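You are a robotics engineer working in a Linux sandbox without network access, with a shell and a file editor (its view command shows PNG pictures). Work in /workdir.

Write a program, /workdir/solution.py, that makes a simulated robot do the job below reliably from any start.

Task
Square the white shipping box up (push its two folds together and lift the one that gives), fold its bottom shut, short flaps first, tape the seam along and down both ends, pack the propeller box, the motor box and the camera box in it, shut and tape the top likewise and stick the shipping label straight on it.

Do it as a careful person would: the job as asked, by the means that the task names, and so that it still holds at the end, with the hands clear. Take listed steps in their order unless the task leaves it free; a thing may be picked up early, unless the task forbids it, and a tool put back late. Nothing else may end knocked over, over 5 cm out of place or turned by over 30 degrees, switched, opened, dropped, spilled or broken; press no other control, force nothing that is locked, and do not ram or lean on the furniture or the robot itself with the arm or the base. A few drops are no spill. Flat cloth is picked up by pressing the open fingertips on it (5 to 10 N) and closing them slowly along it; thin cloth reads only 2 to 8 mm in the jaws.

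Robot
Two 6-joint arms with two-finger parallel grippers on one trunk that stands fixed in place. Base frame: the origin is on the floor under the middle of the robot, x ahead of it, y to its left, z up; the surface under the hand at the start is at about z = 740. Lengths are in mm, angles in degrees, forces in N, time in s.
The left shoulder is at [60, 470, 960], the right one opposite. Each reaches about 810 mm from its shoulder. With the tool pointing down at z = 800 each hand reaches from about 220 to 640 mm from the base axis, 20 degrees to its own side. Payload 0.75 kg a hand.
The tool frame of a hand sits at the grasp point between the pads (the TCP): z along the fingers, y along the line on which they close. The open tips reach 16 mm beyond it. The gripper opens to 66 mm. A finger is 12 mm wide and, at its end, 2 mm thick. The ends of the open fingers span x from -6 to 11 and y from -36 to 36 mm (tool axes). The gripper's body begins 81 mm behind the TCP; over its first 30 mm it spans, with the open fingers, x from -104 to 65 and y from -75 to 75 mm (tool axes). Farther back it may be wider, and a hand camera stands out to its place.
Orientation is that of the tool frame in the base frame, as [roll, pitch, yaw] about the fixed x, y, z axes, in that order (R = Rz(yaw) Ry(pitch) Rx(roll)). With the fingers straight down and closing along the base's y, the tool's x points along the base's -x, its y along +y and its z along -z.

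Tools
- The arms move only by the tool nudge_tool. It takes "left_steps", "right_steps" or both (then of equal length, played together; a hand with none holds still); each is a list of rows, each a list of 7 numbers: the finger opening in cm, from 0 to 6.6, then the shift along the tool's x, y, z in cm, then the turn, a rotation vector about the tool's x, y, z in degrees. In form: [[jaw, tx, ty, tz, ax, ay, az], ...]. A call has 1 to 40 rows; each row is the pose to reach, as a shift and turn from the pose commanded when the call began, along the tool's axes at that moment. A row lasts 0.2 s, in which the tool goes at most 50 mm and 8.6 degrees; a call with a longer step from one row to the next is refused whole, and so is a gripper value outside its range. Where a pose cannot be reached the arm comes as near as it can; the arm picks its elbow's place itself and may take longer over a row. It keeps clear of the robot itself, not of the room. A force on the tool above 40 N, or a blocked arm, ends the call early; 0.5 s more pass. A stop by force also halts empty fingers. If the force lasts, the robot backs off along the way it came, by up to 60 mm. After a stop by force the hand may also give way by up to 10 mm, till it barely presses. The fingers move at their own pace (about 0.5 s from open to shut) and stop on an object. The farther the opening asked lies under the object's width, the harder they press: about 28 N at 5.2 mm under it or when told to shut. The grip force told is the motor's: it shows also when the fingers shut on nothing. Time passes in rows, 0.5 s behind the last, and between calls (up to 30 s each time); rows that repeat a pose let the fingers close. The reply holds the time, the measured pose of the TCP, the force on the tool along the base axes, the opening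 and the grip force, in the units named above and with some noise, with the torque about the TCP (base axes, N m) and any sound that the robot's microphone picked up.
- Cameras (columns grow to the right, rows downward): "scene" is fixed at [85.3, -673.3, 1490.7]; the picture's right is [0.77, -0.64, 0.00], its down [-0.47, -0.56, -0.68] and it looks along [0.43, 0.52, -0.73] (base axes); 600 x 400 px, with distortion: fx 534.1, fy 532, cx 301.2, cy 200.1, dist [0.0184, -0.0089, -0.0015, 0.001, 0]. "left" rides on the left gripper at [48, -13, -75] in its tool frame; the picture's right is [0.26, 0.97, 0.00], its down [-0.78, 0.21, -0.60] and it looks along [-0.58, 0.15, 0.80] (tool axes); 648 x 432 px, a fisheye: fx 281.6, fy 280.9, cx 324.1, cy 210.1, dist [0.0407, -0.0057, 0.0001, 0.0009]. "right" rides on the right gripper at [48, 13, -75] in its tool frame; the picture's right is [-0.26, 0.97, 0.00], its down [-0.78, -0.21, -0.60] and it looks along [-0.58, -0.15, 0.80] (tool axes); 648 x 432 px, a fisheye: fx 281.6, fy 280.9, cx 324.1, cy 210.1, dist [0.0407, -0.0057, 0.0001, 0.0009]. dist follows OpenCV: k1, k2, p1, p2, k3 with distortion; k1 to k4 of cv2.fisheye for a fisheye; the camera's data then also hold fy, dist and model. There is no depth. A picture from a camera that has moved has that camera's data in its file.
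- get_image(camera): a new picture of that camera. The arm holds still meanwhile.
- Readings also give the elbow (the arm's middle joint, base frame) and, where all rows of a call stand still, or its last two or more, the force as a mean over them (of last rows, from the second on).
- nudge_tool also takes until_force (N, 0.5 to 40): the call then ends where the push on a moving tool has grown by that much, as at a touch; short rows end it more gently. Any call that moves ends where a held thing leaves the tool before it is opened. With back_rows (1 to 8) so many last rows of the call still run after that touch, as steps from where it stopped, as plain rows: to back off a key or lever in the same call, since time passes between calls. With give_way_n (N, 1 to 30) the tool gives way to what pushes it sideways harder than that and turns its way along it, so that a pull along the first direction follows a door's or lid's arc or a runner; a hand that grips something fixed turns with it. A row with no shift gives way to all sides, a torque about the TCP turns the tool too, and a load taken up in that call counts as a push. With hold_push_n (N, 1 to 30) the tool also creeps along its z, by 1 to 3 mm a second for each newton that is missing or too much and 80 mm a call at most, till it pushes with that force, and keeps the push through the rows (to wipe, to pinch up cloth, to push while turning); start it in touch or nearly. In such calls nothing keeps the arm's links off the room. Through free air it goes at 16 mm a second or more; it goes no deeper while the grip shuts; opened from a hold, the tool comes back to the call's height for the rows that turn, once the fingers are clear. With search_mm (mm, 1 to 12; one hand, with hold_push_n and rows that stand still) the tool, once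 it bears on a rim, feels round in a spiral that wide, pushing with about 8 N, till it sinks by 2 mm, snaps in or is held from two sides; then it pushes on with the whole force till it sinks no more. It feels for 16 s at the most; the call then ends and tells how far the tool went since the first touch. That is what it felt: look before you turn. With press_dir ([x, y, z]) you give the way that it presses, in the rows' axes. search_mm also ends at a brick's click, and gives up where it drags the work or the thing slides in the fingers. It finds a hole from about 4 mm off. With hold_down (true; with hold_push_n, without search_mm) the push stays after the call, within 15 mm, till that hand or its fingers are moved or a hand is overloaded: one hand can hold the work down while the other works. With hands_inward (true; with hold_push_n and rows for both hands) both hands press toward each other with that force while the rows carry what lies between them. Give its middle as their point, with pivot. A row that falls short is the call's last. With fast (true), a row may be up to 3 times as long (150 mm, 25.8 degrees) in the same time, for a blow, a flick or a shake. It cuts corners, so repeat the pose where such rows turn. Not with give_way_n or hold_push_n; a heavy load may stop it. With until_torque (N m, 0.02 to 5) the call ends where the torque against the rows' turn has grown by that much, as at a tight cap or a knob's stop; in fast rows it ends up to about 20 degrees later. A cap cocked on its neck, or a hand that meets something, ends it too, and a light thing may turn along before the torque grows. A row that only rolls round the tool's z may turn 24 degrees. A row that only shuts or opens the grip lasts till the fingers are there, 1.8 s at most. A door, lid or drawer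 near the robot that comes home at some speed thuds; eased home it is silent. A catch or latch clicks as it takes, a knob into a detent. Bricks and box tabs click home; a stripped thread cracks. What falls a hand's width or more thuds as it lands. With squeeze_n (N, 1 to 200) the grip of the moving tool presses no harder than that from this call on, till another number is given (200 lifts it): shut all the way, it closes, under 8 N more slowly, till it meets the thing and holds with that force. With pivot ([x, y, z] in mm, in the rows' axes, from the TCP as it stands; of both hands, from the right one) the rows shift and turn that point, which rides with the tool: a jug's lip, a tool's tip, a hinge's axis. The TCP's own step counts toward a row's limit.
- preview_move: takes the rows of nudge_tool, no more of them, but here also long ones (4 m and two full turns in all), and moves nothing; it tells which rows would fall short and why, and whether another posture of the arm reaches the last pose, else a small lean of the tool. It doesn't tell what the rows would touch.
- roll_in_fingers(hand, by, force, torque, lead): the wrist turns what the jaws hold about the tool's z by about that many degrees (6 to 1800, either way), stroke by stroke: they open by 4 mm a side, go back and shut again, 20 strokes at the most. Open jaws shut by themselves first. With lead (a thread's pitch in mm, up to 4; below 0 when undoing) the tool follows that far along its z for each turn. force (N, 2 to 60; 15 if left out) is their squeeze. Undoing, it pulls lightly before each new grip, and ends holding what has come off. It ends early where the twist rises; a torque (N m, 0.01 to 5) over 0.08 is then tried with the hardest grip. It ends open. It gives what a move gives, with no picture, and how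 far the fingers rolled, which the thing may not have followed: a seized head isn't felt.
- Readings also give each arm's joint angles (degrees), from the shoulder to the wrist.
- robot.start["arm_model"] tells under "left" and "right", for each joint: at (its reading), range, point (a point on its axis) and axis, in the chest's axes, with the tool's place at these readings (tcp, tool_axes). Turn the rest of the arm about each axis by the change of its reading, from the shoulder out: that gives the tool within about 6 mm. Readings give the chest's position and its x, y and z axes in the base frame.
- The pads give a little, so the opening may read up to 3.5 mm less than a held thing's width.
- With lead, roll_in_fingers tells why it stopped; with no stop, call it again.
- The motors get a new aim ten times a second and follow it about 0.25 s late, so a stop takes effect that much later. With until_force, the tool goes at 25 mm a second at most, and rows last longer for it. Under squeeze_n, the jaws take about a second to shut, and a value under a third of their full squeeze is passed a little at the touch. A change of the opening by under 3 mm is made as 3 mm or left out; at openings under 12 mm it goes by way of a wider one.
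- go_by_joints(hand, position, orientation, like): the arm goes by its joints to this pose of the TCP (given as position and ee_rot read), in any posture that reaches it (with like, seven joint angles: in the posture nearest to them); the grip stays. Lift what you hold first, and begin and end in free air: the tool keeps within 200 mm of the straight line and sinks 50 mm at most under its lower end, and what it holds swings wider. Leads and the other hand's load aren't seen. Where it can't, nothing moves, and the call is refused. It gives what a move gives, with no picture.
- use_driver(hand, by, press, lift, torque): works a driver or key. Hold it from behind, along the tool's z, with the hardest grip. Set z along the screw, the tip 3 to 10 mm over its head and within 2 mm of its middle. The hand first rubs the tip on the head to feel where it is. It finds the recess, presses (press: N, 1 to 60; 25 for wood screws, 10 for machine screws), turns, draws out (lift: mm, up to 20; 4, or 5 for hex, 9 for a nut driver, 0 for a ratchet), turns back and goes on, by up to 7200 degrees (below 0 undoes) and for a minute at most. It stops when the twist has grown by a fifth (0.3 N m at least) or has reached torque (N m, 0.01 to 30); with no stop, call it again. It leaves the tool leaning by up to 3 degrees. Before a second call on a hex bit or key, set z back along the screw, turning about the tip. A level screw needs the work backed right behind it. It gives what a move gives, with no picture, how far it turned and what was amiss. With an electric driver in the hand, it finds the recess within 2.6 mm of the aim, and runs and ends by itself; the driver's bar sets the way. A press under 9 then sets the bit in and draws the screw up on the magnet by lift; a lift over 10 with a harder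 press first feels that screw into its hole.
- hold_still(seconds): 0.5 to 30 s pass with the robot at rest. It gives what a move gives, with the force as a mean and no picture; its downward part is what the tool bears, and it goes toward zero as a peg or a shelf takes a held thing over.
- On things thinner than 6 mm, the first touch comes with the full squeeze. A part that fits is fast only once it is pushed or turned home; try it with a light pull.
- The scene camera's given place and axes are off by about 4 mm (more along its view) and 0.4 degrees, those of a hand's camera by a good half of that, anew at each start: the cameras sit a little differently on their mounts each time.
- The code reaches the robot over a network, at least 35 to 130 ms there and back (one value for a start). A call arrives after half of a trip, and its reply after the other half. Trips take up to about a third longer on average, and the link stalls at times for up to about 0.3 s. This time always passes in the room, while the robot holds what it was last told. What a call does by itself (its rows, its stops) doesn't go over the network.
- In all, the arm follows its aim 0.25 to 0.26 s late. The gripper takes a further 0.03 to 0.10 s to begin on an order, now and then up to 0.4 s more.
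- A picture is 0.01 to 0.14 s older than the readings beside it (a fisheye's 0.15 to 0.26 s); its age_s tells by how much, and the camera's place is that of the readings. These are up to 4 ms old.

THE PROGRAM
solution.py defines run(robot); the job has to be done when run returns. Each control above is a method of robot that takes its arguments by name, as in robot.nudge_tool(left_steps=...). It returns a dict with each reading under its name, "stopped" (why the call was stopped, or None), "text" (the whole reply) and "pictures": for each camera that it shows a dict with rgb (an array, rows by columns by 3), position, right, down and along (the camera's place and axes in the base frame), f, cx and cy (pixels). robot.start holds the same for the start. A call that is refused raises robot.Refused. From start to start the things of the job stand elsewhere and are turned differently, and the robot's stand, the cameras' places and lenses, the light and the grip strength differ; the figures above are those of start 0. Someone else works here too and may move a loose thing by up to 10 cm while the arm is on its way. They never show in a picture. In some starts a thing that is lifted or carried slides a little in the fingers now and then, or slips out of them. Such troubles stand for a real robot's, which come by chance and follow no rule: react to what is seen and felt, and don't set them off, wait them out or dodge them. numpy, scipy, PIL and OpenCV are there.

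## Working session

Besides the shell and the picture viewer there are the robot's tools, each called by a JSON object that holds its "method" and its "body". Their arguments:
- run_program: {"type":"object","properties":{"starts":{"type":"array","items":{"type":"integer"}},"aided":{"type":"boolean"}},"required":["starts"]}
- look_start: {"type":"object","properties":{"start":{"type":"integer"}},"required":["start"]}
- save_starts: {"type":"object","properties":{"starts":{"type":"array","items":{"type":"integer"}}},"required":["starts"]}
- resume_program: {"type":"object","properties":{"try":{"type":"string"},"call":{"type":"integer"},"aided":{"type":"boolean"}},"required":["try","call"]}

Start 0 reads:
t: 0.0
left_position: [331.6, 124.4, 1038.4]
left_ee_rot: [179.4, -0.5, 180.0]
left_force: [0.3, -0.1, 0.2]
left_moment: [0.01, -0.02, -0.02]
left_finger_gap: 65.9
left_grip_force: 0.1
left_joint angles: [51.8, 16.5, 0.0, 72.1, 0.1, 92.2, 51.7]
left_elbow: [148.0, 358.0, 1231.0]
right_position: [335.5, -249.7, 1073.4]
right_ee_rot: [-179.7, -0.4, 180.0]
right_force: [0.2, 0.4, 0.4]
right_moment: [-0.03, 0.01, -0.01]
right_finger_gap: 65.9
right_grip_force: 0.0
right_joint angles: [38.6, -0.9, 0.0, 88.5, 0.0, 92.9, 38.6]
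right_elbow: [102.9, -436.1, 1260.9]
chest position: [0.0, 0.0, 960.0]
chest axes: [[1.0, -0.0002, 0.0], [0.0002, 1.0, 0.0], [0.0, 0.0, 1.0]]
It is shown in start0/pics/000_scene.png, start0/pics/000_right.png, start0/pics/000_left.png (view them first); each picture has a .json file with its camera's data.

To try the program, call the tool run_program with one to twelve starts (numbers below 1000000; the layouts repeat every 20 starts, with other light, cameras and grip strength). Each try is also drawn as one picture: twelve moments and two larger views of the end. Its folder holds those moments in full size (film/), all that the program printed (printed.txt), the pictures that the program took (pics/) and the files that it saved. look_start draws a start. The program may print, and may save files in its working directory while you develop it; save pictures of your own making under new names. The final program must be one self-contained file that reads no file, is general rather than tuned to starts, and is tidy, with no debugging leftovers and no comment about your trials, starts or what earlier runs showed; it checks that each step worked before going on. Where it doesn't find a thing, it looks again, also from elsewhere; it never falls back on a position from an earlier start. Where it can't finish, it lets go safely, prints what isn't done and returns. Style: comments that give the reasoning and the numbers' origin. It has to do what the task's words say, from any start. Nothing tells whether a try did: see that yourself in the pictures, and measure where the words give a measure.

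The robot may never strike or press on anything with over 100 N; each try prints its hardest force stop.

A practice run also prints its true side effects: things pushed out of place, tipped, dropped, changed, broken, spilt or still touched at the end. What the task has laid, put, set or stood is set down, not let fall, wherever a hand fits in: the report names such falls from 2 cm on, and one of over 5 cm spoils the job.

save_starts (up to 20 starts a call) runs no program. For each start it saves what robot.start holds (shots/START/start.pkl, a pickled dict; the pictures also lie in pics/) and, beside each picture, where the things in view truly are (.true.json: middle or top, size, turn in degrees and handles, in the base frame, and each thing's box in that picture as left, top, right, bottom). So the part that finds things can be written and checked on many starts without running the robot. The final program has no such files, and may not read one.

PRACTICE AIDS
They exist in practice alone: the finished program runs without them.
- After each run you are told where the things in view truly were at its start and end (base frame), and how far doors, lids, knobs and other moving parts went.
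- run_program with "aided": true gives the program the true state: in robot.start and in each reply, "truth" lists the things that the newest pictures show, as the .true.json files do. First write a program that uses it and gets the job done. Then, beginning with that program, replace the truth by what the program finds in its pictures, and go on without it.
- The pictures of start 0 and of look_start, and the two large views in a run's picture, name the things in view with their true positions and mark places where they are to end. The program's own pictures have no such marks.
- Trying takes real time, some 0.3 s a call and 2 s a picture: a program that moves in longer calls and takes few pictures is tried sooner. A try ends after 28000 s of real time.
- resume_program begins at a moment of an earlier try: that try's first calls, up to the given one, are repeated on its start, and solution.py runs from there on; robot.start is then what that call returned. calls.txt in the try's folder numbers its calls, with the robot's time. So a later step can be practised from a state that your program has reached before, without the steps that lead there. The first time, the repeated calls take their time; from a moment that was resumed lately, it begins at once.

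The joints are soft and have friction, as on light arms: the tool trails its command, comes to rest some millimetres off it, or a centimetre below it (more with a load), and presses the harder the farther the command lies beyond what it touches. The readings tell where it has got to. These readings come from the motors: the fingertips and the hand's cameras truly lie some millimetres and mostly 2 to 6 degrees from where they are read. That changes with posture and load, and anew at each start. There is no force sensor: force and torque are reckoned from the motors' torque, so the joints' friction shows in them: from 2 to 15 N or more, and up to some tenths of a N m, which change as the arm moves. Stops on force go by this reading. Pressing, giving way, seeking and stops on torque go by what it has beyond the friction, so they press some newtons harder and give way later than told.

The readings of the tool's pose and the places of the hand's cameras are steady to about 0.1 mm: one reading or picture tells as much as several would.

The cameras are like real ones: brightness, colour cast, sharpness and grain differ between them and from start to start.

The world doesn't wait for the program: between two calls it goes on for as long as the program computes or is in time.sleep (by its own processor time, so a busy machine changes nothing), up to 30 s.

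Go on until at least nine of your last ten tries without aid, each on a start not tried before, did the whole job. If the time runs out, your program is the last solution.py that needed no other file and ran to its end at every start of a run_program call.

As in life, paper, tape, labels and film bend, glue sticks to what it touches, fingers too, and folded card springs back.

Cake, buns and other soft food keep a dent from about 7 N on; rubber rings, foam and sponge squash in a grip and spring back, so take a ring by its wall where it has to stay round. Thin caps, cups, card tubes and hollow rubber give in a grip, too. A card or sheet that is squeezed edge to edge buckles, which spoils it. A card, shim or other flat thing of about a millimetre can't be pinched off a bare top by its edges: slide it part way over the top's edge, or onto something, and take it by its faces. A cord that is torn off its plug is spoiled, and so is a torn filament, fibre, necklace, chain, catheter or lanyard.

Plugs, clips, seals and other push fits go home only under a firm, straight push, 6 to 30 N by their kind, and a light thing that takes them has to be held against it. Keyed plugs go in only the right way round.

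```bash
cd /workdir && ls -laR . | head -50 && cat start0/pics/*.json; nproc; free -g; python3 -c "import numpy, scipy, cv2, PIL; print(numpy.__version__, scipy.__version__, cv2.__version__)"
```

```text
.:
total 16
drwxr-xr-x  4 agent agent 4096 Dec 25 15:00 .
drwxr-xr-x 22 root  root  4096 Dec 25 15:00 ..
drwxr-xr-x  2 agent agent 4096 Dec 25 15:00 pics
drwxr-xr-x  3 agent agent 4096 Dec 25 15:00 start0

./pics:
total 8
drwxr-xr-x 2 agent agent 4096 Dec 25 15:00 .
drwxr-xr-x 4 agent agent 4096 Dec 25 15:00 ..

./start0:
total 12
drwxr-xr-x 3 agent agent 4096 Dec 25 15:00 .
drwxr-xr-x 4 agent agent 4096 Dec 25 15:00 ..
drwxr-xr-x 2 agent agent 4096 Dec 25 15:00 pics

./start0/pics:
total 1192
drwxr-xr-x 2 agent agent   4096 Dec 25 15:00 .
drwxr-xr-x 3 agent agent   4096 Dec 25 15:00 ..
-rw-r--r-- 1 agent agent    270 Jan  1  1970 000_left.json
-rw-r--r-- 1 agent agent 390887 Jan  1  1970 000_left.png
-rw-r--r-- 1 agent agent    272 Jan  1  1970 000_right.json
-rw-r--r-- 1 agent agent 418210 Jan  1  1970 000_right.png
-rw-r--r-- 1 agent agent    274 Jan  1  1970 000_scene.json
-rw-r--r-- 1 agent agent 384336 Jan  1  1970 000_scene.png
{"position": [283.5, 111.1, 1114.5], "right": [-0.2551, 0.9669, 0.0121], "down": [0.7817, 0.1989, 0.591], "along": [0.569, 0.1603, -0.8066], "f": 281.6, "cx": 324.1, "cy": 210.1, "fy": 280.9, "dist": [0.0407, -0.0057, 0.0001, 0.0009], "model": "fisheye", "age_s": 0.218}{"position": [288.7, -236.4, 1149.3], "right": [0.2569, 0.9664, -0.0076], "down": [0.78, -0.2027, 0.592], "along": [0.5706, -0.1581, -0.8059], "f": 281.6, "cx": 324.1, "cy": 210.1, "fy": 280.9, "dist": [0.0407, -0.0057, 0.0001, 0.0009], "model": "fisheye", "age_s": 0.224}{"position": [85.3, -673.3, 1490.7], "right": [0.7698, -0.6383, 0.0], "down": [-0.4678, -0.5641, -0.6804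], "along": [0.4344, 0.5238, -0.7328], "f": 534.1, "cx": 301.2, "cy": 200.1, "fy": 532.0, "dist": [0.0184, -0.0089, -0.0015, 0.001, 0], "model": "radial", "age_s": 0.034}2
               total        used        free      shared  buff/cache   available
Mem:               3           0           3           0           0           3
Swap:              0           0           0
2.3.5 1.16.1 4.12.0
```

View /workdir/start0/pics/000_scene.png

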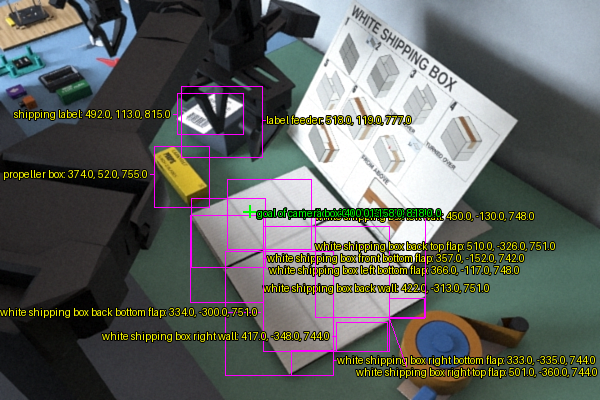

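View /workdir/start0/pics/000_left.png

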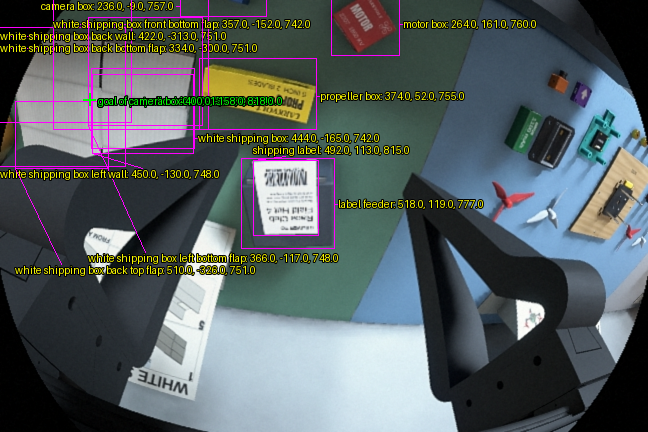

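View /workdir/start0/pics/000_right.png

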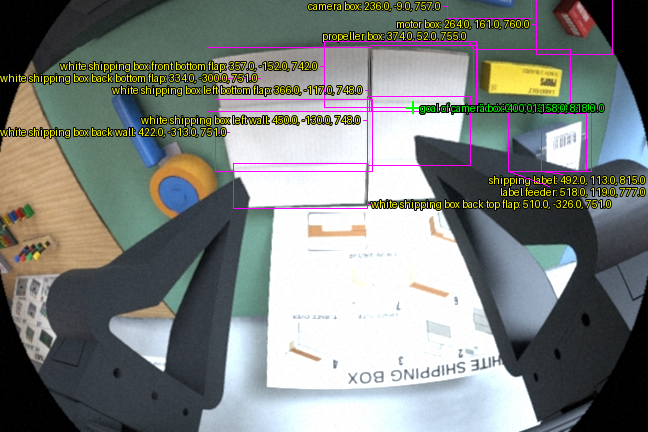

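{"method": "save_starts", "body": {"starts": [0,1,2,3,4,5,6,7,8,9,10,11,12,13,14,15,16,17,18,19]}}

```text
shots/0: start.pkl, pics/000_scene.true.json, pics/000_right.true.json, pics/000_left.true.json
shots/1: start.pkl, pics/000_scene.true.json, pics/000_right.true.json, pics/000_left.true.json
shots/2: start.pkl, pics/000_scene.true.json, pics/000_right.true.json, pics/000_left.true.json
shots/3: start.pkl, pics/000_scene.true.json, pics/000_right.true.json, pics/000_left.true.json
shots/4: start.pkl, pics/000_scene.true.json, pics/000_right.true.json, pics/000_left.true.json
shots/5: start.pkl, pics/000_scene.true.json, pics/000_right.true.json, pics/000_left.true.json
shots/6: start.pkl, pics/000_scene.true.json, pics/000_right.true.json, pics/000_left.true.json
shots/7: start.pkl, pics/000_scene.true.json, pics/000_right.true.json, pics/000_left.true.json
shots/8: start.pkl, pics/000_scene.true.json, pics/000_right.true.json, pics/000_left.true.json
shots/9: start.pkl, pics/000_scene.true.json, pics/000_right.true.json, pics/000_left.true.json
shots/10: start.pkl, pics/000_scene.true.json, pics/000_right.true.json, pics/000_left.true.json
shots/11: start.pkl, pics/000_scene.true.json, pics/000_right.true.json, pics/000_left.true.json
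shots/12: start.pkl, pics/000_scene.true.json, pics/000_right.true.json, pics/000_left.true.json
shots/13: start.pkl, pics/000_scene.true.json, pics/000_right.true.json, pics/000_left.true.json
shots/14: start.pkl, pics/000_scene.true.json, pics/000_right.true.json, pics/000_left.true.json
shots/15: start.pkl, pics/000_scene.true.json, pics/000_right.true.json, pics/000_left.true.json
shots/16: start.pkl, pics/000_scene.true.json, pics/000_right.true.json, pics/000_left.true.json
shots/17: start.pkl, pics/000_scene.true.json, pics/000_right.true.json, pics/000_left.true.json
shots/18: start.pkl, pics/000_scene.true.json, pics/000_right.true.json, pics/000_left.true.json
shots/19: start.pkl, pics/000_scene.true.json, pics/000_right.true.json, pics/000_left.true.json
```

{"method": "look_start", "body": {"start": 1}}

```text
t: 0.0
left_position: [331.2, 125.9, 1042.5]
left_ee_rot: [179.5, -0.4, 180.0]
left_force: [0.5, 0.0, 0.3]
left_moment: [0.02, 0.02, 0.02]
left_finger_gap: 66.0
left_grip_force: 0.2
left_joint angles: [51.7, 16.1, 0.0, 71.9, 0.0, 92.6, 51.7]
left_elbow: [147.1, 360.1, 1232.0]
right_position: [352.4, -225.7, 1073.9]
right_ee_rot: [-179.6, -0.4, -180.0]
right_force: [0.5, 0.6, 0.8]
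right_moment: [-0.02, 0.04, 0.02]
right_finger_gap: 66.0
right_grip_force: 0.1
right_joint angles: [39.9, 4.7, 0.0, 81.6, 0.0, 94.4, 39.8]
right_elbow: [123.9, -416.0, 1254.0]
chest position: [0.1, -0.1, 960.1]
chest axes: [[1.0, -0.0002, 0.0], [0.0002, 1.0, 0.0], [0.0, 0.0, 1.0]]
pictures: runs/002_start1/pics/000_scene.png, runs/002_start1/pics/000_right.png, runs/002_start1/pics/000_left.png
```

```bash
cd /workdir && ls -R shots/0 runs; for c in scene right left; do echo $c; python3 -c "
import json
d=json.load(open('shots/0/pics/000_$c.true.json'))
print(type(d))
for x in (d if isinstance(d,list) else d.items()): print(x)
"; done; python3 -c "
import pickle
d=pickle.load(open('shots/0/start.pkl','rb'))
for k,v in d.items():
    if k=='pictures':
        for c,p in v.items(): print(c,{a:(b if a!='rgb' else b.shape) for a,b in p.items()})
    else: print(k,':',v)
"
```

```text
runs:
002_start1

runs/002_start1:
pics

runs/002_start1/pics:
000_left.json
000_left.png
000_right.json
000_right.png
000_scene.json
000_scene.png

shots/0:
pics
start.pkl

shots/0/pics:
000_left.json
000_left.png
000_left.true.json
000_right.json
000_right.png
000_right.true.json
000_scene.json
000_scene.png
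000_scene.true.json
scene
<class 'dict'>
('time_s', 0.0)
('things', [{'name': 'white shipping box', 'centre': [444.0, -165.0, 742.0], 'size': [220.0, 101.0, 4.0], 'yaw': -98.0, 'tilt': 0, 'foot_top_z': [740.0, 743.0]}, {'name': 'propeller box', 'centre': [374.0, 52.0, 755.0], 'size': [140.0, 44.0, 30.0], 'yaw': -94.0, 'tilt': 0, 'foot_top_z': [740.0, 770.0], 'box': [154, 146, 209, 207]}, {'name': 'white shipping box inside', 'top': [400.0, -158.0, 818.0], 'size': [208.0, 138.0], 'yaw': -98.0}, {'name': 'motor box', 'centre': [264.0, 161.0, 760.0], 'size': [52.0, 52.0, 40.0], 'yaw': 46.0, 'tilt': 0, 'foot_top_z': [740.0, 780.0]}, {'name': 'camera box', 'centre': [236.0, -9.0, 757.0], 'size': [70.0, 48.0, 34.0], 'yaw': -100.0, 'tilt': 0, 'foot_top_z': [740.0, 774.0]}, {'name': 'shipping label', 'centre': [492.0, 113.0, 815.0], 'size': [76.0, 114.0, 0.0], 'yaw': -78.0, 'tilt': 0, 'foot_top_z': [814.0, 816.0], 'box': [177, 93, 243, 134]}, {'name': 'label feeder', 'centre': [518.0, 119.0, 777.0], 'size': [120.0, 118.0, 75.0], 'yaw': -78.0, 'tilt': 0, 'foot_top_z': [740.0, 815.0], 'box': [181, 86, 262, 157]}, {'name': 'white shipping box back bottom flap', 'centre': [334.0, -300.0, 751.0], 'handles': [[300.0, -331.0, 751.0]], 'moves': 'turns', 'axis': [-0.15, -0.99, 0.0], 'pivot': [372.0, -306.0, 751.0], 'now': 0.0, 'shut_open': [90.0, 0.0], 'box': [225, 251, 333, 375]}, {'name': 'white shipping box right bottom flap', 'centre': [333.0, -335.0, 744.0], 'handles': [[307.0, -307.0, 744.0]], 'moves': 'turns', 'axis': [0.15, 0.99, -0.03], 'pivot': [371.0, -341.0, 744.0], 'now': -0.0, 'shut_open': [90.0, 0.0], 'box': [291, 350, 333, 375]}, {'name': 'white shipping box back wall', 'centre': [422.0, -313.0, 751.0], 'moves': 'turns', 'axis': [-0.99, 0.15, 0.0], 'pivot': [406.0, -422.0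, 749.0], 'now': 178.0, 'shut_open': [90.0, 0.0], 'box': [263, 226, 389, 351]}, {'name': 'white shipping box front bottom flap', 'centre': [357.0, -152.0, 742.0], 'handles': [[332.0, -112.0, 742.0]], 'moves': 'turns', 'axis': [0.15, 0.99, 0.0], 'pivot': [394.0, -157.0, 742.0], 'now': 0.0, 'shut_open': [90.0, 0.0], 'box': [190, 215, 263, 302]}, {'name': 'white shipping box left bottom flap', 'centre': [366.0, -117.0, 748.0], 'handles': [[333.0, -137.0, 749.0]], 'moves': 'turns', 'axis': [-0.15, -0.99, 0.03], 'pivot': [403.0, -123.0, 748.0], 'now': 0.0, 'shut_open': [90.0, 0.0], 'box': [191, 198, 265, 267]}, {'name': 'white shipping box right wall', 'centre': [417.0, -348.0, 744.0], 'moves': 'turns', 'axis': [-0.99, 0.15, 0.0], 'pivot': [428.0, -274.0, 743.0], 'now': 2.0, 'shut_open': [90.0, 0.0], 'box': [336, 322, 387, 351]}, {'name': 'white shipping box left wall', 'centre': [450.0, -130.0, 748.0], 'moves': 'turns', 'axis': [-0.99, 0.15, 0.0], 'pivot': [439.0, -204.0, 749.0], 'now': 2.0, 'shut_open': [90.0, 0.0], 'box': [227, 179, 311, 249]}, {'name': 'white shipping box back top flap', 'centre': [510.0, -326.0, 751.0], 'handles': [[540.0, -331.0, 751.0]], 'moves': 'turns', 'axis': [0.15, 0.99, 0.0], 'pivot': [472.0, -320.0, 751.0], 'now': 0.0, 'shut_open': [90.0, 0.0], 'box': [315, 211, 425, 317]}, {'name': 'white shipping box right top flap', 'centre': [501.0, -360.0, 744.0], 'handles': [[531.0, -365.0, 744.0]], 'moves': 'turns', 'axis': [-0.15, -0.99, 0.03], 'pivot': [463.0, -355.0, 744.0], 'now': -0.0, 'shut_open': [90.0, 0.0], 'box': [389, 298, 424, 318]}])
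right
<class 'dict'>
('time_s', 0.0)
('things', [{'name': 'white shipping box', 'centre': [444.0, -165.0, 742.0], 'size': [220.0, 101.0, 4.0], 'yaw': -98.0, 'tilt': 0, 'foot_top_z': [740.0, 743.0]}, {'name': 'propeller box', 'centre': [374.0, 52.0, 755.0], 'size': [140.0, 44.0, 30.0], 'yaw': -94.0, 'tilt': 0, 'foot_top_z': [740.0, 770.0], 'box': [473, 49, 570, 109]}, {'name': 'white shipping box inside', 'top': [400.0, -158.0, 818.0], 'size': [208.0, 138.0], 'yaw': -98.0}, {'name': 'motor box', 'centre': [264.0, 161.0, 760.0], 'size': [52.0, 52.0, 40.0], 'yaw': 46.0, 'tilt': 0, 'foot_top_z': [740.0, 780.0], 'box': [536, -30, 612, 54]}, {'name': 'camera box', 'centre': [236.0, -9.0, 757.0], 'size': [70.0, 48.0, 34.0], 'yaw': -100.0, 'tilt': 0, 'foot_top_z': [740.0, 774.0], 'box': [447, -44, 531, 18]}, {'name': 'shipping label', 'centre': [492.0, 113.0, 815.0], 'size': [76.0, 114.0, 0.0], 'yaw': -78.0, 'tilt': 0, 'foot_top_z': [814.0, 816.0], 'box': [541, 113, 586, 171]}, {'name': 'label feeder', 'centre': [518.0, 119.0, 777.0], 'size': [120.0, 118.0, 75.0], 'yaw': -78.0, 'tilt': 0, 'foot_top_z': [740.0, 815.0], 'box': [508, 111, 591, 171]}, {'name': 'white shipping box back bottom flap', 'centre': [334.0, -300.0, 751.0], 'handles': [[300.0, -331.0, 751.0]], 'moves': 'turns', 'axis': [-0.15, -0.99, 0.0], 'pivot': [372.0, -306.0, 751.0], 'now': 0.0, 'shut_open': [90.0, 0.0], 'box': [207, 47, 371, 111]}, {'name': 'white shipping box right bottom flap', 'centre': [333.0, -335.0, 744.0], 'handles': [[307.0, -307.0, 744.0]], 'moves': 'turns', 'axis': [0.15, 0.99, -0.03], 'pivot': [371.0, -341.0, 744.0], 'now': -0.0, 'shut_open': [90.0, 0.0]}, {'name': 'white shipping box back wall', 'centre': [422.0, -313.0, 751.0], 'moves': 'turns', 'axis': [-0.99, 0.15, 0.0], 'pivot': [406.0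, -422.0, 749.0], 'now': 178.0, 'shut_open': [90.0, 0.0], 'box': [215, 99, 372, 171]}, {'name': 'white shipping box front bottom flap', 'centre': [357.0, -152.0, 742.0], 'handles': [[332.0, -112.0, 742.0]], 'moves': 'turns', 'axis': [0.15, 0.99, 0.0], 'pivot': [394.0, -157.0, 742.0], 'now': 0.0, 'shut_open': [90.0, 0.0], 'box': [324, 41, 476, 107]}, {'name': 'white shipping box left bottom flap', 'centre': [366.0, -117.0, 748.0], 'handles': [[333.0, -137.0, 749.0]], 'moves': 'turns', 'axis': [-0.15, -0.99, 0.03], 'pivot': [403.0, -123.0, 748.0], 'now': 0.0, 'shut_open': [90.0, 0.0], 'box': [369, 45, 477, 111]}, {'name': 'white shipping box right wall', 'centre': [417.0, -348.0, 744.0], 'moves': 'turns', 'axis': [-0.99, 0.15, 0.0], 'pivot': [428.0, -274.0, 743.0], 'now': 2.0, 'shut_open': [90.0, 0.0]}, {'name': 'white shipping box left wall', 'centre': [450.0, -130.0, 748.0], 'moves': 'turns', 'axis': [-0.99, 0.15, 0.0], 'pivot': [439.0, -204.0, 749.0], 'now': 2.0, 'shut_open': [90.0, 0.0], 'box': [367, 96, 470, 165]}, {'name': 'white shipping box back top flap', 'centre': [510.0, -326.0, 751.0], 'handles': [[540.0, -331.0, 751.0]], 'moves': 'turns', 'axis': [0.15, 0.99, 0.0], 'pivot': [472.0, -320.0, 751.0], 'now': 0.0, 'shut_open': [90.0, 0.0], 'box': [233, 163, 367, 208]}, {'name': 'white shipping box right top flap', 'centre': [501.0, -360.0, 744.0], 'handles': [[531.0, -365.0, 744.0]], 'moves': 'turns', 'axis': [-0.15, -0.99, 0.03], 'pivot': [463.0, -355.0, 744.0], 'now': -0.0, 'shut_open': [90.0, 0.0]}])
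left
<class 'dict'>
('time_s', 0.0)
('things', [{'name': 'white shipping box', 'centre': [444.0, -165.0, 742.0], 'size': [220.0, 101.0, 4.0], 'yaw': -98.0, 'tilt': 0, 'foot_top_z': [740.0, 743.0], 'box': [91, 68, 194, 148]}, {'name': 'propeller box', 'centre': [374.0, 52.0, 755.0], 'size': [140.0, 44.0, 30.0], 'yaw': -94.0, 'tilt': 0, 'foot_top_z': [740.0, 770.0], 'box': [199, 58, 316, 129]}, {'name': 'white shipping box inside', 'top': [400.0, -158.0, 818.0], 'size': [208.0, 138.0], 'yaw': -98.0}, {'name': 'motor box', 'centre': [264.0, 161.0, 760.0], 'size': [52.0, 52.0, 40.0], 'yaw': 46.0, 'tilt': 0, 'foot_top_z': [740.0, 780.0], 'box': [331, -10, 399, 55]}, {'name': 'camera box', 'centre': [236.0, -9.0, 757.0], 'size': [70.0, 48.0, 34.0], 'yaw': -100.0, 'tilt': 0, 'foot_top_z': [740.0, 774.0], 'box': [180, -58, 266, 16]}, {'name': 'shipping label', 'centre': [492.0, 113.0, 815.0], 'size': [76.0, 114.0, 0.0], 'yaw': -78.0, 'tilt': 0, 'foot_top_z': [814.0, 816.0], 'box': [253, 160, 318, 235]}, {'name': 'label feeder', 'centre': [518.0, 119.0, 777.0], 'size': [120.0, 118.0, 75.0], 'yaw': -78.0, 'tilt': 0, 'foot_top_z': [740.0, 815.0], 'box': [241, 158, 334, 248]}, {'name': 'white shipping box back bottom flap', 'centre': [334.0, -300.0, 751.0], 'handles': [[300.0, -331.0, 751.0]], 'moves': 'turns', 'axis': [-0.15, -0.99, 0.0], 'pivot': [372.0, -306.0, 751.0], 'now': 0.0, 'shut_open': [90.0, 0.0], 'box': [-2, -20, 131, 122]}, {'name': 'white shipping box right bottom flap', 'centre': [333.0, -335.0, 744.0], 'handles': [[307.0, -307.0, 744.0]], 'moves': 'turns', 'axis': [0.15, 0.99, -0.03], 'pivot': [371.0, -341.0, 744.0], 'now': -0.0, 'shut_open': [90.0, 0.0]}, {'name': 'white shipping box back wall', 'centre': [422.0, -313.0, 751.0], 'moves': 'turns', 'axis': [-0.99, 0.15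, 0.0], 'pivot': [406.0, -422.0, 749.0], 'now': 178.0, 'shut_open': [90.0, 0.0], 'box': [-2, 27, 125, 166]}, {'name': 'white shipping box front bottom flap', 'centre': [357.0, -152.0, 742.0], 'handles': [[332.0, -112.0, 742.0]], 'moves': 'turns', 'axis': [0.15, 0.99, 0.0], 'pivot': [394.0, -157.0, 742.0], 'now': 0.0, 'shut_open': [90.0, 0.0], 'box': [53, -4, 208, 129]}, {'name': 'white shipping box left bottom flap', 'centre': [366.0, -117.0, 748.0], 'handles': [[333.0, -137.0, 749.0]], 'moves': 'turns', 'axis': [-0.15, -0.99, 0.03], 'pivot': [403.0, -123.0, 748.0], 'now': 0.0, 'shut_open': [90.0, 0.0], 'box': [88, 17, 202, 125]}, {'name': 'white shipping box right wall', 'centre': [417.0, -348.0, 744.0], 'moves': 'turns', 'axis': [-0.99, 0.15, 0.0], 'pivot': [428.0, -274.0, 743.0], 'now': 2.0, 'shut_open': [90.0, 0.0]}, {'name': 'white shipping box left wall', 'centre': [450.0, -130.0, 748.0], 'moves': 'turns', 'axis': [-0.99, 0.15, 0.0], 'pivot': [439.0, -204.0, 749.0], 'now': 2.0, 'shut_open': [90.0, 0.0], 'box': [92, 74, 193, 153]}, {'name': 'white shipping box back top flap', 'centre': [510.0, -326.0, 751.0], 'handles': [[540.0, -331.0, 751.0]], 'moves': 'turns', 'axis': [0.15, 0.99, 0.0], 'pivot': [472.0, -320.0, 751.0], 'now': 0.0, 'shut_open': [90.0, 0.0], 'box': [15, 101, 108, 168]}, {'name': 'white shipping box right top flap', 'centre': [501.0, -360.0, 744.0], 'handles': [[531.0, -365.0, 744.0]], 'moves': 'turns', 'axis': [-0.15, -0.99, 0.03], 'pivot': [463.0, -355.0, 744.0], 'now': -0.0, 'shut_open': [90.0, 0.0]}])
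stopped : None
text : t: 0.0
left_position: [331.6, 124.4, 1038.4]
left_ee_rot: [179.4, -0.5, 180.0]
left_force: [0.3, -0.1, 0.2]
left_moment: [0.01, -0.02, -0.02]
left_finger_gap: 65.9
left_grip_force: 0.1
left_joint angles: [51.8, 16.5, 0.0, 72.1, 0.1, 92.2, 51.7]
left_elbow: [148.0, 358.0, 1231.0]
right_position: [335.5, -249.7, 1073.4]
right_ee_rot: [-179.7, -0.4, 180.0]
right_force: [0.2, 0.4, 0.4]
right_moment: [-0.03, 0.01, -0.01]
right_finger_gap: 65.9
right_grip_force: 0.0
right_joint angles: [38.6, -0.9, 0.0, 88.5, 0.0, 92.9, 38.6]
right_elbow: [102.9, -436.1, 1260.9]
chest position: [0.0, 0.0, 960.0]
chest axes: [[1.0, -0.0002, 0.0], [0.0002, 1.0, 0.0], [0.0, 0.0, 1.0]]
t : 0.0
left_position : [331.6, 124.4, 1038.4]
left_ee_rot : [179.4, -0.5, 180.0]
left_force : [0.3, -0.1, 0.2]
left_moment : [0.01, -0.02, -0.02]
left_finger_gap : 65.9
left_grip_force : 0.1
left_joint angles : [51.8, 16.5, 0.0, 72.1, 0.1, 92.2, 51.7]
left_elbow : [148.0, 358.0, 1231.0]
right_position : [335.5, -249.7, 1073.4]
right_ee_rot : [-179.7, -0.4, 180.0]
right_force : [0.2, 0.4, 0.4]
right_moment : [-0.03, 0.01, -0.01]
right_finger_gap : 65.9
right_grip_force : 0.0
right_joint angles : [38.6, -0.9, 0.0, 88.5, 0.0, 92.9, 38.6]
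right_elbow : [102.9, -436.1, 1260.9]
chest position : [0.0, 0.0, 960.0]
chest axes : [[1.0, -0.0002, 0.0], [0.0002, 1.0, 0.0], [0.0, 0.0, 1.0]]
scene {'position': array([  85.3, -673.3, 1490.7]), 'right': array([ 0.7698, -0.6383,  0.    ]), 'down': array([-0.4678, -0.5641, -0.6804]), 'along': array([ 0.4344,  0.5238, -0.7328]), 'f': 534.1, 'cx': 301.2, 'cy': 200.1, 'fy': 532.0, 'dist': array([ 0.0184, -0.0089, -0.0015,  0.001 ,  0.    ]), 'model': 'radial', 'age_s': 0.034, 'rgb': (400, 600, 3)}
right {'position': array([ 288.7, -236.4, 1149.3]), 'right': array([ 0.2569,  0.9664, -0.0076]), 'down': array([ 0.78  , -0.2027,  0.592 ]), 'along': array([ 0.5706, -0.1581, -0.8059]), 'f': 281.6, 'cx': 324.1, 'cy': 210.1, 'fy': 280.9, 'dist': array([ 0.0407, -0.0057,  0.0001,  0.0009]), 'model': 'fisheye', 'age_s': 0.224, 'rgb': (432, 648, 3)}
left {'position': array([ 283.5,  111.1, 1114.5]), 'right': array([-0.2551,  0.9669,  0.0121]), 'down': array([0.7817, 0.1989, 0.591 ]), 'along': array([ 0.569 ,  0.1603, -0.8066]), 'f': 281.6, 'cx': 324.1, 'cy': 210.1, 'fy': 280.9, 'dist': array([ 0.0407, -0.0057,  0.0001,  0.0009]), 'model': 'fisheye', 'age_s': 0.218, 'rgb': (432, 648, 3)}
arm_model : {'left': {'at': [51.8, 16.51, 0.0, 72.07, 0.06, 92.21, 51.74], 'range': [[-175.0, 175.0], [-104.0, 70.0], [0.0, 0.0], [2.0, 178.0], [-175.0, 175.0], [-105.0, 126.0], [-175.0, 175.0]], 'point': [[60.0, 470.0, -48.0], [60.0, 470.0, 0.0], [60.0, 470.0, 0.0], [148.0, 358.1, 270.7], [271.7, 201.0, 275.6], [333.5, 122.4, 278.1], [332.5, 123.5, 173.4]], 'axis': [[0.0, 0.0, -1.0], [0.7859, 0.6183, 0.0], [0.0, 0.0, 0.0], [0.7859, 0.6183, 0.0], [-0.6182, 0.7857, -0.0248], [0.7859, 0.6183, -0.001], [0.0094, -0.0102, 0.9999]], 'slides': [False, False, False, False, False, False, False], 'tcp': [331.7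, 124.4, 78.4], 'tool_axes': [[-1.0, 0.0003, 0.0086], [0.0004, 0.9999, 0.0102], [-0.0086, 0.0102, -0.9999]]}, 'right': {'at': [38.65, -0.88, 0.0, 88.51, 0.01, 92.88, 38.6], 'range': [[-175.0, 175.0], [-104.0, 70.0], [0.0, 0.0], [2.0, 178.0], [-175.0, 175.0], [-105.0, 126.0], [-175.0, 175.0]], 'point': [[60.0, -470.0, -48.1], [60.0, -470.0, 0.0], [60.0, -470.0, 0.0], [102.9, -435.7, 300.9], [259.0, -310.9, 309.1], [337.0, -248.5, 313.3], [336.3, -249.1, 208.5]], 'axis': [[0.0, 0.0, 1.0], [-0.6245, 0.781, 0.0], [0.0, 0.0, 0.0], [-0.6245, 0.781, 0.0], [0.7804, 0.624, 0.0413], [-0.6245, 0.781, 0.0002], [-0.0071, -0.0054, -1.0]], 'slides': [False, False, False, False, False, False, False], 'tcp': [335.7, -249.6, 113.5], 'tool_axes': [[-1.0, 0.0, 0.0063], [0.0, 1.0, -0.0054], [-0.0063, -0.0054, -1.0]]}}
```

View /workdir/runs/002_start1/pics/000_scene.png

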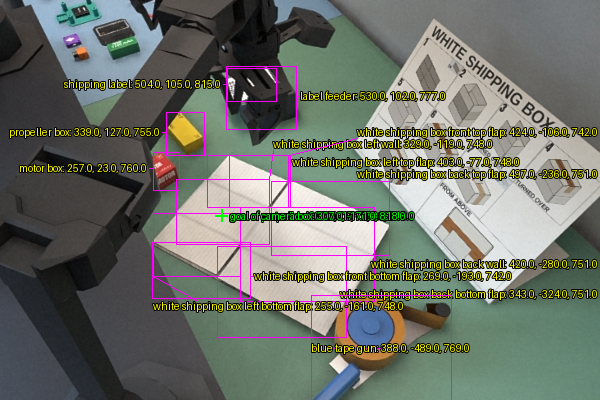

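```bash
cd /workdir && mkdir -p tools v && cat > tools/tab.py <<'EOF'
import json,pickle
for s in range(20):
    T={}
    for c in ['scene','left','right']:
        for x in json.load(open(f'shots/{s}/pics/000_{c}.true.json'))['things']:
            T[x['name']]=x
    d=pickle.load(open(f'shots/{s}/start.pkl','rb'))
    print('---',s,d['left_position'],d['right_position'],'scene',d['pictures']['scene']['position'],d['pictures']['scene']['along'])
    for n,x in T.items():
        if 'moves' in x: continue
        print('   ',n,x.get('centre',x.get('top')),x['size'],x['yaw'],x.get('tilt'),x.get('foot_top_z'),x.get('handles',''))
EOF
python3 tools/tab.py
python3 - <<'EOF'
from PIL import Image
for k in range(2):
    W=Image.new('RGB',(1800,1600))
    for i in range(10):
        s=k*10+i
        W.paste(Image.open(f'/workdir/shots/{s}/pics/000_scene.png'),((i%3)*600,(i//3)*400))
    W.save(f'/workdir/v/scenes{k}.png')
EOF
```

```text
--- 0 [331.6, 124.4, 1038.4] [335.5, -249.7, 1073.4] scene [  85.3 -673.3 1490.7] [ 0.4344  0.5238 -0.7328]
    white shipping box [444.0, -165.0, 742.0] [220.0, 101.0, 4.0] -98.0 0 [740.0, 743.0] 
    propeller box [374.0, 52.0, 755.0] [140.0, 44.0, 30.0] -94.0 0 [740.0, 770.0] 
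    white shipping box inside [400.0, -158.0, 818.0] [208.0, 138.0] -98.0 None None 
    motor box [264.0, 161.0, 760.0] [52.0, 52.0, 40.0] 46.0 0 [740.0, 780.0] 
    camera box [236.0, -9.0, 757.0] [70.0, 48.0, 34.0] -100.0 0 [740.0, 774.0] 
    shipping label [492.0, 113.0, 815.0] [76.0, 114.0, 0.0] -78.0 0 [814.0, 816.0] 
    label feeder [518.0, 119.0, 777.0] [120.0, 118.0, 75.0] -78.0 0 [740.0, 815.0] 
--- 1 [331.2, 125.9, 1042.5] [352.4, -225.7, 1073.9] scene [ 149.4 -714.2 1585.5] [ 0.3074  0.5203 -0.7967]
    white shipping box [346.0, -149.0, 742.0] [220.0, 101.0, 4.0] -60.0 0 [740.0, 743.0] 
    propeller box [339.0, 127.0, 755.0] [140.0, 44.0, 30.0] -83.0 0 [740.0, 770.0] 
    white shipping box inside [307.0, -171.0, 818.0] [208.0, 138.0] -60.0 None None 
    motor box [257.0, 23.0, 760.0] [52.0, 52.0, 40.0] 11.0 0 [740.0, 780.0] 
    camera box [233.0, 169.0, 757.0] [70.0, 48.0, 34.0] -111.0 0 [740.0, 774.0] 
    shipping label [504.0, 105.0, 815.0] [76.0, 114.0, 0.0] -96.0 0 [814.0, 816.0] 
    label feeder [530.0, 102.0, 777.0] [120.0, 118.0, 75.0] -96.0 0 [740.0, 815.0] 
    blue tape gun [388.0, -489.0, 769.0] [307.0, 125.0, 58.0] 13.0 0 [740.0, 798.0] [[301.0, -527.0, 769.0]]
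--- 2 [374.7, 185.5, 1013.1] [404.6, -196.9, 984.3] scene [  -2.1  -22.  1705.1] [ 0.3326 -0.0359 -0.9424]
    white shipping box [327.0, -126.0, 742.0] [220.0, 101.0, 4.0] -94.0 0 [740.0, 743.0] 
    propeller box [381.0, 82.0, 755.0] [140.0, 44.0, 30.0] -83.0 0 [740.0, 770.0] 
    white shipping box inside [283.0, -123.0, 818.0] [208.0, 138.0] -94.0 None None 
    motor box [258.0, 96.0, 760.0] [52.0, 52.0, 40.0] -87.0 0 [740.0, 780.0] 
    camera box [317.0, 213.0, 757.0] [70.0, 48.0, 34.0] -154.0 0 [740.0, 774.0] 
    shipping label [489.0, 138.0, 815.0] [76.0, 114.0, 0.0] -85.0 0 [814.0, 816.0] 
    leaflet [611.0, -175.0, 873.0] [420.0, 193.0, 265.0] -95.0 0 [740.0, 1005.0] 
    label feeder [515.0, 140.0, 777.0] [120.0, 118.0, 75.0] -85.0 0 [740.0, 815.0] 
--- 3 [325.7, 138.5, 1044.2] [405.0, -197.5, 994.8] scene [ 135.2  692.4 1340.3] [ 0.2703 -0.7474 -0.6069]
    white shipping box [305.0, -140.0, 742.0] [220.0, 101.0, 4.0] -87.0 0 [740.0, 743.0] 
    propeller box [365.0, 80.0, 755.0] [140.0, 44.0, 30.0] -74.0 0 [740.0, 770.0] 
    white shipping box inside [261.0, -143.0, 818.0] [208.0, 138.0] -87.0 None None 
    motor box [236.0, 114.0, 760.0] [52.0, 52.0, 40.0] 98.0 0 [740.0, 780.0] 
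    camera box [264.0, 275.0, 757.0] [70.0, 48.0, 34.0] 118.0 0 [740.0, 774.0] 
    shipping label [487.0, 36.0, 815.0] [76.0, 114.0, 0.0] -115.0 0 [814.0, 816.0] 
    label feeder [511.0, 25.0, 777.0] [120.0, 118.0, 75.0] -115.0 0 [740.0, 815.0] 
    leaflet [723.0, -142.0, 873.0] [420.0, 193.0, 265.0] -87.0 0 [740.0, 1005.0] 
--- 4 [352.3, 36.4, 989.1] [403.3, -333.4, 995.9] scene [  141.1 -1079.3  1642.9] [ 0.2631  0.6883 -0.676 ]
    white shipping box [436.0, -221.0, 742.0] [220.0, 101.0, 4.0] -79.0 0 [740.0, 743.0] 
    propeller box [444.0, -9.0, 755.0] [140.0, 44.0, 30.0] -91.0 0 [740.0, 770.0] 
    white shipping box inside [392.0, -229.0, 818.0] [208.0, 138.0] -79.0 None None 
    motor box [323.0, -36.0, 760.0] [52.0, 52.0, 40.0] -28.0 0 [740.0, 780.0] 
    camera box [382.0, 144.0, 757.0] [70.0, 48.0, 34.0] -2.0 0 [740.0, 774.0] 
    shipping label [527.0, 34.0, 815.0] [76.0, 114.0, 0.0] -80.0 0 [814.0, 816.0] 
    label feeder [553.0, 38.0, 777.0] [120.0, 118.0, 75.0] -80.0 0 [740.0, 815.0] 
--- 5 [338.6, 286.9, 1063.5] [354.4, -18.5, 1026.8] scene [-276.3  516.7 1377.2] [ 0.6491 -0.5325 -0.5432]
    white shipping box [354.0, -49.0, 742.0] [220.0, 101.0, 4.0] -104.0 0 [740.0, 743.0] 
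    propeller box [299.0, 381.0, 755.0] [140.0, 44.0, 30.0] 26.0 0 [740.0, 770.0] 
    white shipping box inside [311.0, -38.0, 818.0] [208.0, 138.0] -104.0 None None 
    motor box [392.0, 268.0, 760.0] [52.0, 52.0, 40.0] -111.0 0 [740.0, 780.0] 
    camera box [293.0, 171.0, 757.0] [70.0, 48.0, 34.0] -177.0 0 [740.0, 774.0] 
    shipping label [509.0, 235.0, 815.0] [76.0, 114.0, 0.0] -55.0 0 [814.0, 816.0] 
    label feeder [530.0, 250.0, 777.0] [120.0, 118.0, 75.0] -55.0 0 [740.0, 815.0] 
    leaflet [640.0, -97.0, 873.0] [420.0, 193.0, 265.0] -77.0 0 [740.0, 1005.0] 
--- 6 [343.9, 85.7, 1005.0] [439.3, -328.8, 1046.6] scene [ -81.1  332.4 1473.6] [ 0.4349 -0.5572 -0.7074]
    white shipping box [333.0, -180.0, 742.0] [220.0, 101.0, 4.0] -90.0 0 [740.0, 743.0] 
    propeller box [343.0, 55.0, 755.0] [140.0, 44.0, 30.0] -88.0 0 [740.0, 770.0] 
    white shipping box inside [288.0, -180.0, 818.0] [208.0, 138.0] -90.0 None None 
    motor box [505.0, -34.0, 760.0] [52.0, 52.0, 40.0] -49.0 0 [740.0, 780.0] 
    camera box [242.0, 68.0, 757.0] [70.0, 48.0, 34.0] -156.0 0 [740.0, 774.0] 
    shipping label [465.0, 85.0, 815.0] [76.0, 114.0, 0.0] -90.0 0 [814.0, 816.0] 
    label feeder [491.0, 85.0, 777.0] [120.0, 118.0, 75.0] -90.0 0 [740.0, 815.0] 
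    blue tape gun [369.0, -566.0, 769.0] [307.0, 125.0, 58.0] 10.0 0 [740.0, 798.0] [[280.0, -599.0, 769.0]]
    leaflet [724.0, -245.0, 873.0] [420.0, 193.0, 265.0] -90.0 0 [740.0, 1005.0] 
--- 7 [326.3, 137.5, 1002.9] [263.3, -121.3, 1073.9] scene [ 332.6  664.4 1339.5] [ 0.1289 -0.7959 -0.5916]
    white shipping box [454.0, -161.0, 742.0] [220.0, 101.0, 4.0] -95.0 0 [740.0, 743.0] 
    propeller box [427.0, 211.0, 755.0] [140.0, 44.0, 30.0] 77.0 0 [740.0, 770.0] 
    white shipping box inside [410.0, -158.0, 818.0] [208.0, 138.0] -95.0 None None 
    motor box [344.0, 76.0, 760.0] [52.0, 52.0, 40.0] 71.0 0 [740.0, 780.0] 
    camera box [475.0, 31.0, 757.0] [70.0, 48.0, 34.0] 91.0 0 [740.0, 774.0] 
    shipping label [573.0, 65.0, 815.0] [76.0, 114.0, 0.0] -77.0 0 [814.0, 816.0] 
    label feeder [599.0, 71.0, 777.0] [120.0, 118.0, 75.0] -77.0 0 [740.0, 815.0] 
    green clip-in battery [430.0, 447.0, 754.0] [30.0, 70.0, 28.0] -90.0 0 [740.0, 768.0] 
    nose camera [331.0, 480.0, 750.0] [24.0, 33.0, 21.0] -90.0 0 [740.0, 761.0] 
--- 8 [338.7, 100.9, 983.8] [369.9, -195.4, 980.2] scene [-133.5 -861.4 2182. ] [ 0.3772  0.4474 -0.8109]
    propeller box [348.0, 80.0, 755.0] [140.0, 44.0, 30.0] 86.0 0 [740.0, 770.0] 
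    motor box [265.0, -60.0, 760.0] [52.0, 52.0, 40.0] -88.0 0 [740.0, 780.0] 
    camera box [428.0, 229.0, 757.0] [70.0, 48.0, 34.0] 127.0 0 [740.0, 774.0] 
    shipping label [558.0, 184.0, 815.0] [76.0, 114.0, 0.0] -55.0 0 [814.0, 816.0] 
    label feeder [580.0, 199.0, 777.0] [120.0, 118.0, 75.0] -55.0 0 [740.0, 815.0] 
    blue tape gun [417.0, -511.0, 769.0] [307.0, 125.0, 58.0] 21.0 0 [740.0, 798.0] [[336.0, -562.0, 769.0]]
    leaflet [772.0, -201.0, 873.0] [420.0, 193.0, 265.0] -94.0 0 [740.0, 1005.0] 
--- 9 [343.4, 85.3, 1011.4] [322.8, -145.1, 1036.6] scene [-106.8  850.3 2098.2] [ 0.292  -0.5674 -0.7699]
    white shipping box [366.0, -142.0, 742.0] [220.0, 101.0, 4.0] -84.0 0 [740.0, 743.0] 
    propeller box [367.0, 82.0, 755.0] [140.0, 44.0, 30.0] 20.0 0 [740.0, 770.0] 
    white shipping box inside [321.0, -147.0, 818.0] [208.0, 138.0] -84.0 None None 
    motor box [561.0, 10.0, 760.0] [52.0, 52.0, 40.0] -155.0 0 [740.0, 780.0] 
    camera box [345.0, 231.0, 757.0] [70.0, 48.0, 34.0] 178.0 0 [740.0, 774.0] 
    shipping label [559.0, 162.0, 815.0] [76.0, 114.0, 0.0] -102.0 0 [814.0, 816.0] 
    label feeder [584.0, 156.0, 777.0] [120.0, 118.0, 75.0] -102.0 0 [740.0, 815.0] 
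--- 10 [280.1, 75.9, 1063.0] [379.1, -263.1, 988.8] scene [-112.8  498.5 1820.9] [ 0.3759 -0.5183 -0.7681]
    white shipping box [383.0, -180.0, 742.0] [220.0, 101.0, 4.0] -90.0 0 [740.0, 743.0] 
    propeller box [393.0, 55.0, 755.0] [140.0, 44.0, 30.0] -88.0 0 [740.0, 770.0] 
    white shipping box inside [338.0, -180.0, 818.0] [208.0, 138.0] -90.0 None None 
    motor box [300.0, 5.0, 760.0] [52.0, 52.0, 40.0] -86.0 0 [740.0, 780.0] 
    camera box [284.0, 125.0, 757.0] [70.0, 48.0, 34.0] -41.0 0 [740.0, 774.0] 
    shipping label [515.0, 85.0, 815.0] [76.0, 114.0, 0.0] -90.0 0 [814.0, 816.0] 
    blue tape gun [419.0, -566.0, 769.0] [307.0, 125.0, 58.0] 10.0 0 [740.0, 798.0] [[330.0, -599.0, 769.0]]
    label feeder [541.0, 85.0, 777.0] [120.0, 118.0, 75.0] -90.0 0 [740.0, 815.0] 
--- 11 [373.4, 189.4, 1002.8] [343.7, -86.2, 1007.6] scene [  81.3  415.6 1585.6] [ 0.3396 -0.4987 -0.7975]
    white shipping box [384.0, -74.0, 742.0] [220.0, 101.0, 4.0] -92.0 0 [740.0, 743.0] 
    propeller box [470.0, 111.0, 755.0] [140.0, 44.0, 30.0] -1.0 0 [740.0, 770.0] 
    white shipping box inside [340.0, -72.0, 818.0] [208.0, 138.0] -92.0 None None 
    motor box [461.0, 289.0, 760.0] [52.0, 52.0, 40.0] -112.0 0 [740.0, 780.0] 
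    camera box [367.0, 239.0, 757.0] [70.0, 48.0, 34.0] 75.0 0 [740.0, 774.0] 
    shipping label [556.0, 244.0, 815.0] [76.0, 114.0, 0.0] -102.0 0 [814.0, 816.0] 
    label feeder [582.0, 239.0, 777.0] [120.0, 118.0, 75.0] -102.0 0 [740.0, 815.0] 
    green clip-in battery [430.0, 547.0, 754.0] [30.0, 70.0, 28.0] -90.0 0 [740.0, 768.0] 
--- 12 [336.8, 110.1, 1042.4] [350.6, -227.9, 1057.0] scene [ 268.  -731.7 1560.9] [ 0.1912  0.5745 -0.7958]
    white shipping box [426.0, -163.0, 742.0] [220.0, 101.0, 4.0] -102.0 0 [740.0, 743.0] 
    propeller box [340.0, 55.0, 755.0] [140.0, 44.0, 30.0] -86.0 0 [740.0, 770.0] 
    white shipping box inside [382.0, -153.0, 818.0] [208.0, 138.0] -102.0 None None 
    motor box [247.0, -7.0, 760.0] [52.0, 52.0, 40.0] 165.0 0 [740.0, 780.0] 
    camera box [247.0, 118.0, 757.0] [70.0, 48.0, 34.0] -103.0 0 [740.0, 774.0] 
    shipping label [432.0, 171.0, 815.0] [76.0, 114.0, 0.0] -105.0 0 [814.0, 816.0] 
    label feeder [458.0, 164.0, 777.0] [120.0, 118.0, 75.0] -105.0 0 [740.0, 815.0] 
--- 13 [280.9, 72.5, 1052.2] [392.0, -251.2, 994.1] scene [ 292.8 -819.  1415.5] [ 0.1795  0.6925 -0.6988]
    white shipping box [433.0, -180.0, 742.0] [220.0, 101.0, 4.0] -90.0 0 [740.0, 743.0] 
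    propeller box [443.0, 55.0, 755.0] [140.0, 44.0, 30.0] -88.0 0 [740.0, 770.0] 
    white shipping box inside [388.0, -180.0, 818.0] [208.0, 138.0] -90.0 None None 
    motor box [368.0, 25.0, 760.0] [52.0, 52.0, 40.0] -44.0 0 [740.0, 780.0] 
    camera box [364.0, 189.0, 757.0] [70.0, 48.0, 34.0] 174.0 0 [740.0, 774.0] 
    shipping label [565.0, 85.0, 815.0] [76.0, 114.0, 0.0] -90.0 0 [814.0, 816.0] 
--- 14 [334.6, 116.2, 1016.5] [392.5, -143.3, 975.2] scene [-355.7  904.2 1946.4] [ 0.4619 -0.5827 -0.6686]
    propeller box [443.0, 187.0, 755.0] [140.0, 44.0, 30.0] -87.0 0 [740.0, 770.0] 
    white shipping box inside [388.0, -123.0, 818.0] [208.0, 138.0] -109.0 None None 
    motor box [370.0, 142.0, 760.0] [52.0, 52.0, 40.0] -103.0 0 [740.0, 780.0] 
    camera box [352.0, 235.0, 757.0] [70.0, 48.0, 34.0] -54.0 0 [740.0, 774.0] 
    shipping label [584.0, 156.0, 815.0] [76.0, 114.0, 0.0] -101.0 0 [814.0, 816.0] 
    label feeder [609.0, 151.0, 777.0] [120.0, 118.0, 75.0] -101.0 0 [740.0, 815.0] 
    leaflet [759.0, -183.0, 873.0] [420.0, 193.0, 265.0] -91.0 0 [740.0, 1005.0] 
    blue tape gun [481.0, -514.0, 769.0] [307.0, 125.0, 58.0] -4.0 0 [740.0, 798.0] [[387.0, -524.0, 769.0]]
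--- 15 [270.1, 106.8, 1073.8] [371.0, -193.4, 1018.6] scene [ 165.6 -611.6 1581.2] [ 0.2758  0.4961 -0.8233]
    white shipping box [363.0, -177.0, 742.0] [220.0, 101.0, 4.0] -84.0 0 [740.0, 743.0] 
    propeller box [348.0, 50.0, 755.0] [140.0, 44.0, 30.0] -148.0 0 [740.0, 770.0] 
    white shipping box inside [318.0, -181.0, 818.0] [208.0, 138.0] -84.0 None None 
    motor box [378.0, 251.0, 760.0] [52.0, 52.0, 40.0] 81.0 0 [740.0, 780.0] 
    camera box [276.0, 218.0, 757.0] [70.0, 48.0, 34.0] 157.0 0 [740.0, 774.0] 
    shipping label [519.0, 150.0, 815.0] [76.0, 114.0, 0.0] -69.0 0 [814.0, 816.0] 
--- 16 [328.0, 134.3, 1061.8] [371.2, -192.8, 1015.0] scene [ 144.9 -865.8 1433.5] [ 0.1972  0.7405 -0.6425]
    white shipping box [268.0, -135.0, 742.0] [220.0, 101.0, 4.0] -85.0 0 [740.0, 743.0] 
    propeller box [319.0, 203.0, 755.0] [140.0, 44.0, 30.0] 20.0 0 [740.0, 770.0] 
    white shipping box inside [224.0, -139.0, 818.0] [208.0, 138.0] -85.0 None None 
    motor box [366.0, 47.0, 760.0] [52.0, 52.0, 40.0] -63.0 0 [740.0, 780.0] 
    camera box [246.0, 84.0, 757.0] [70.0, 48.0, 34.0] -117.0 0 [740.0, 774.0] 
    shipping label [539.0, 61.0, 815.0] [76.0, 114.0, 0.0] -104.0 0 [814.0, 816.0] 
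--- 17 [377.2, 179.9, 973.9] [385.0, -163.2, 972.1] scene [  49.5  586.9 1868.5] [ 0.2732 -0.5025 -0.8202]
    white shipping box [424.0, -123.0, 742.0] [220.0, 101.0, 4.0] -94.0 0 [740.0, 743.0] 
    propeller box [468.0, 99.0, 755.0] [140.0, 44.0, 30.0] -77.0 0 [740.0, 770.0] 
    white shipping box inside [379.0, -120.0, 818.0] [208.0, 138.0] -94.0 None None 
    motor box [343.0, 87.0, 760.0] [52.0, 52.0, 40.0] 97.0 0 [740.0, 780.0] 
    camera box [447.0, 239.0, 757.0] [70.0, 48.0, 34.0] 53.0 0 [740.0, 774.0] 
    shipping label [559.0, 136.0, 815.0] [76.0, 114.0, 0.0] -85.0 0 [814.0, 816.0] 
    label feeder [585.0, 138.0, 777.0] [120.0, 118.0, 75.0] -85.0 0 [740.0, 815.0] 
    green clip-in battery [430.0, 497.0, 754.0] [30.0, 70.0, 28.0] -90.0 0 [740.0, 768.0] 
--- 18 [351.3, 44.6, 1009.0] [400.2, -291.1, 1032.6] scene [-206.1  831.5 2039.8] [ 0.3237 -0.6037 -0.7286]
    white shipping box [329.0, -228.0, 742.0] [220.0, 101.0, 4.0] -108.0 0 [740.0, 743.0] 
    propeller box [343.0, -44.0, 755.0] [140.0, 44.0, 30.0] 21.0 0 [740.0, 770.0] 
    white shipping box inside [287.0, -214.0, 818.0] [208.0, 138.0] -108.0 None None 
    motor box [221.0, -29.0, 760.0] [52.0, 52.0, 40.0] 99.0 0 [740.0, 780.0] 
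    camera box [371.0, 141.0, 757.0] [70.0, 48.0, 34.0] 17.0 0 [740.0, 774.0] 
    shipping label [495.0, 66.0, 815.0] [76.0, 114.0, 0.0] -55.0 0 [814.0, 816.0] 
    label feeder [516.0, 81.0, 777.0] [120.0, 118.0, 75.0] -55.0 0 [740.0, 815.0] 
    leaflet [666.0, -277.0, 873.0] [420.0, 193.0, 265.0] -104.0 0 [740.0, 1005.0] 
--- 19 [346.4, 72.5, 1016.9] [421.8, -296.2, 974.3] scene [-115.7  233.9 1384.7] [ 0.6379 -0.446  -0.6278]
    white shipping box [488.0, -228.0, 742.0] [220.0, 101.0, 4.0] -82.0 0 [740.0, 743.0] 
    propeller box [526.0, 59.0, 755.0] [140.0, 44.0, 30.0] 62.0 0 [740.0, 770.0] 
    white shipping box inside [444.0, -234.0, 818.0] [208.0, 138.0] -82.0 None None 
    motor box [366.0, -2.0, 760.0] [52.0, 52.0, 40.0] -138.0 0 [740.0, 780.0] 
    camera box [384.0, 172.0, 757.0] [70.0, 48.0, 34.0] 84.0 0 [740.0, 774.0] 
    shipping label [635.0, 107.0, 815.0] [76.0, 114.0, 0.0] -82.0 0 [814.0, 816.0] 
    blue tape gun [529.0, -589.0, 769.0] [307.0, 125.0, 58.0] 28.0 0 [740.0, 798.0] [[455.0, -648.0, 769.0]]
    label feeder [661.0, 111.0, 777.0] [120.0, 118.0, 75.0] -82.0 0 [740.0, 815.0] 
```

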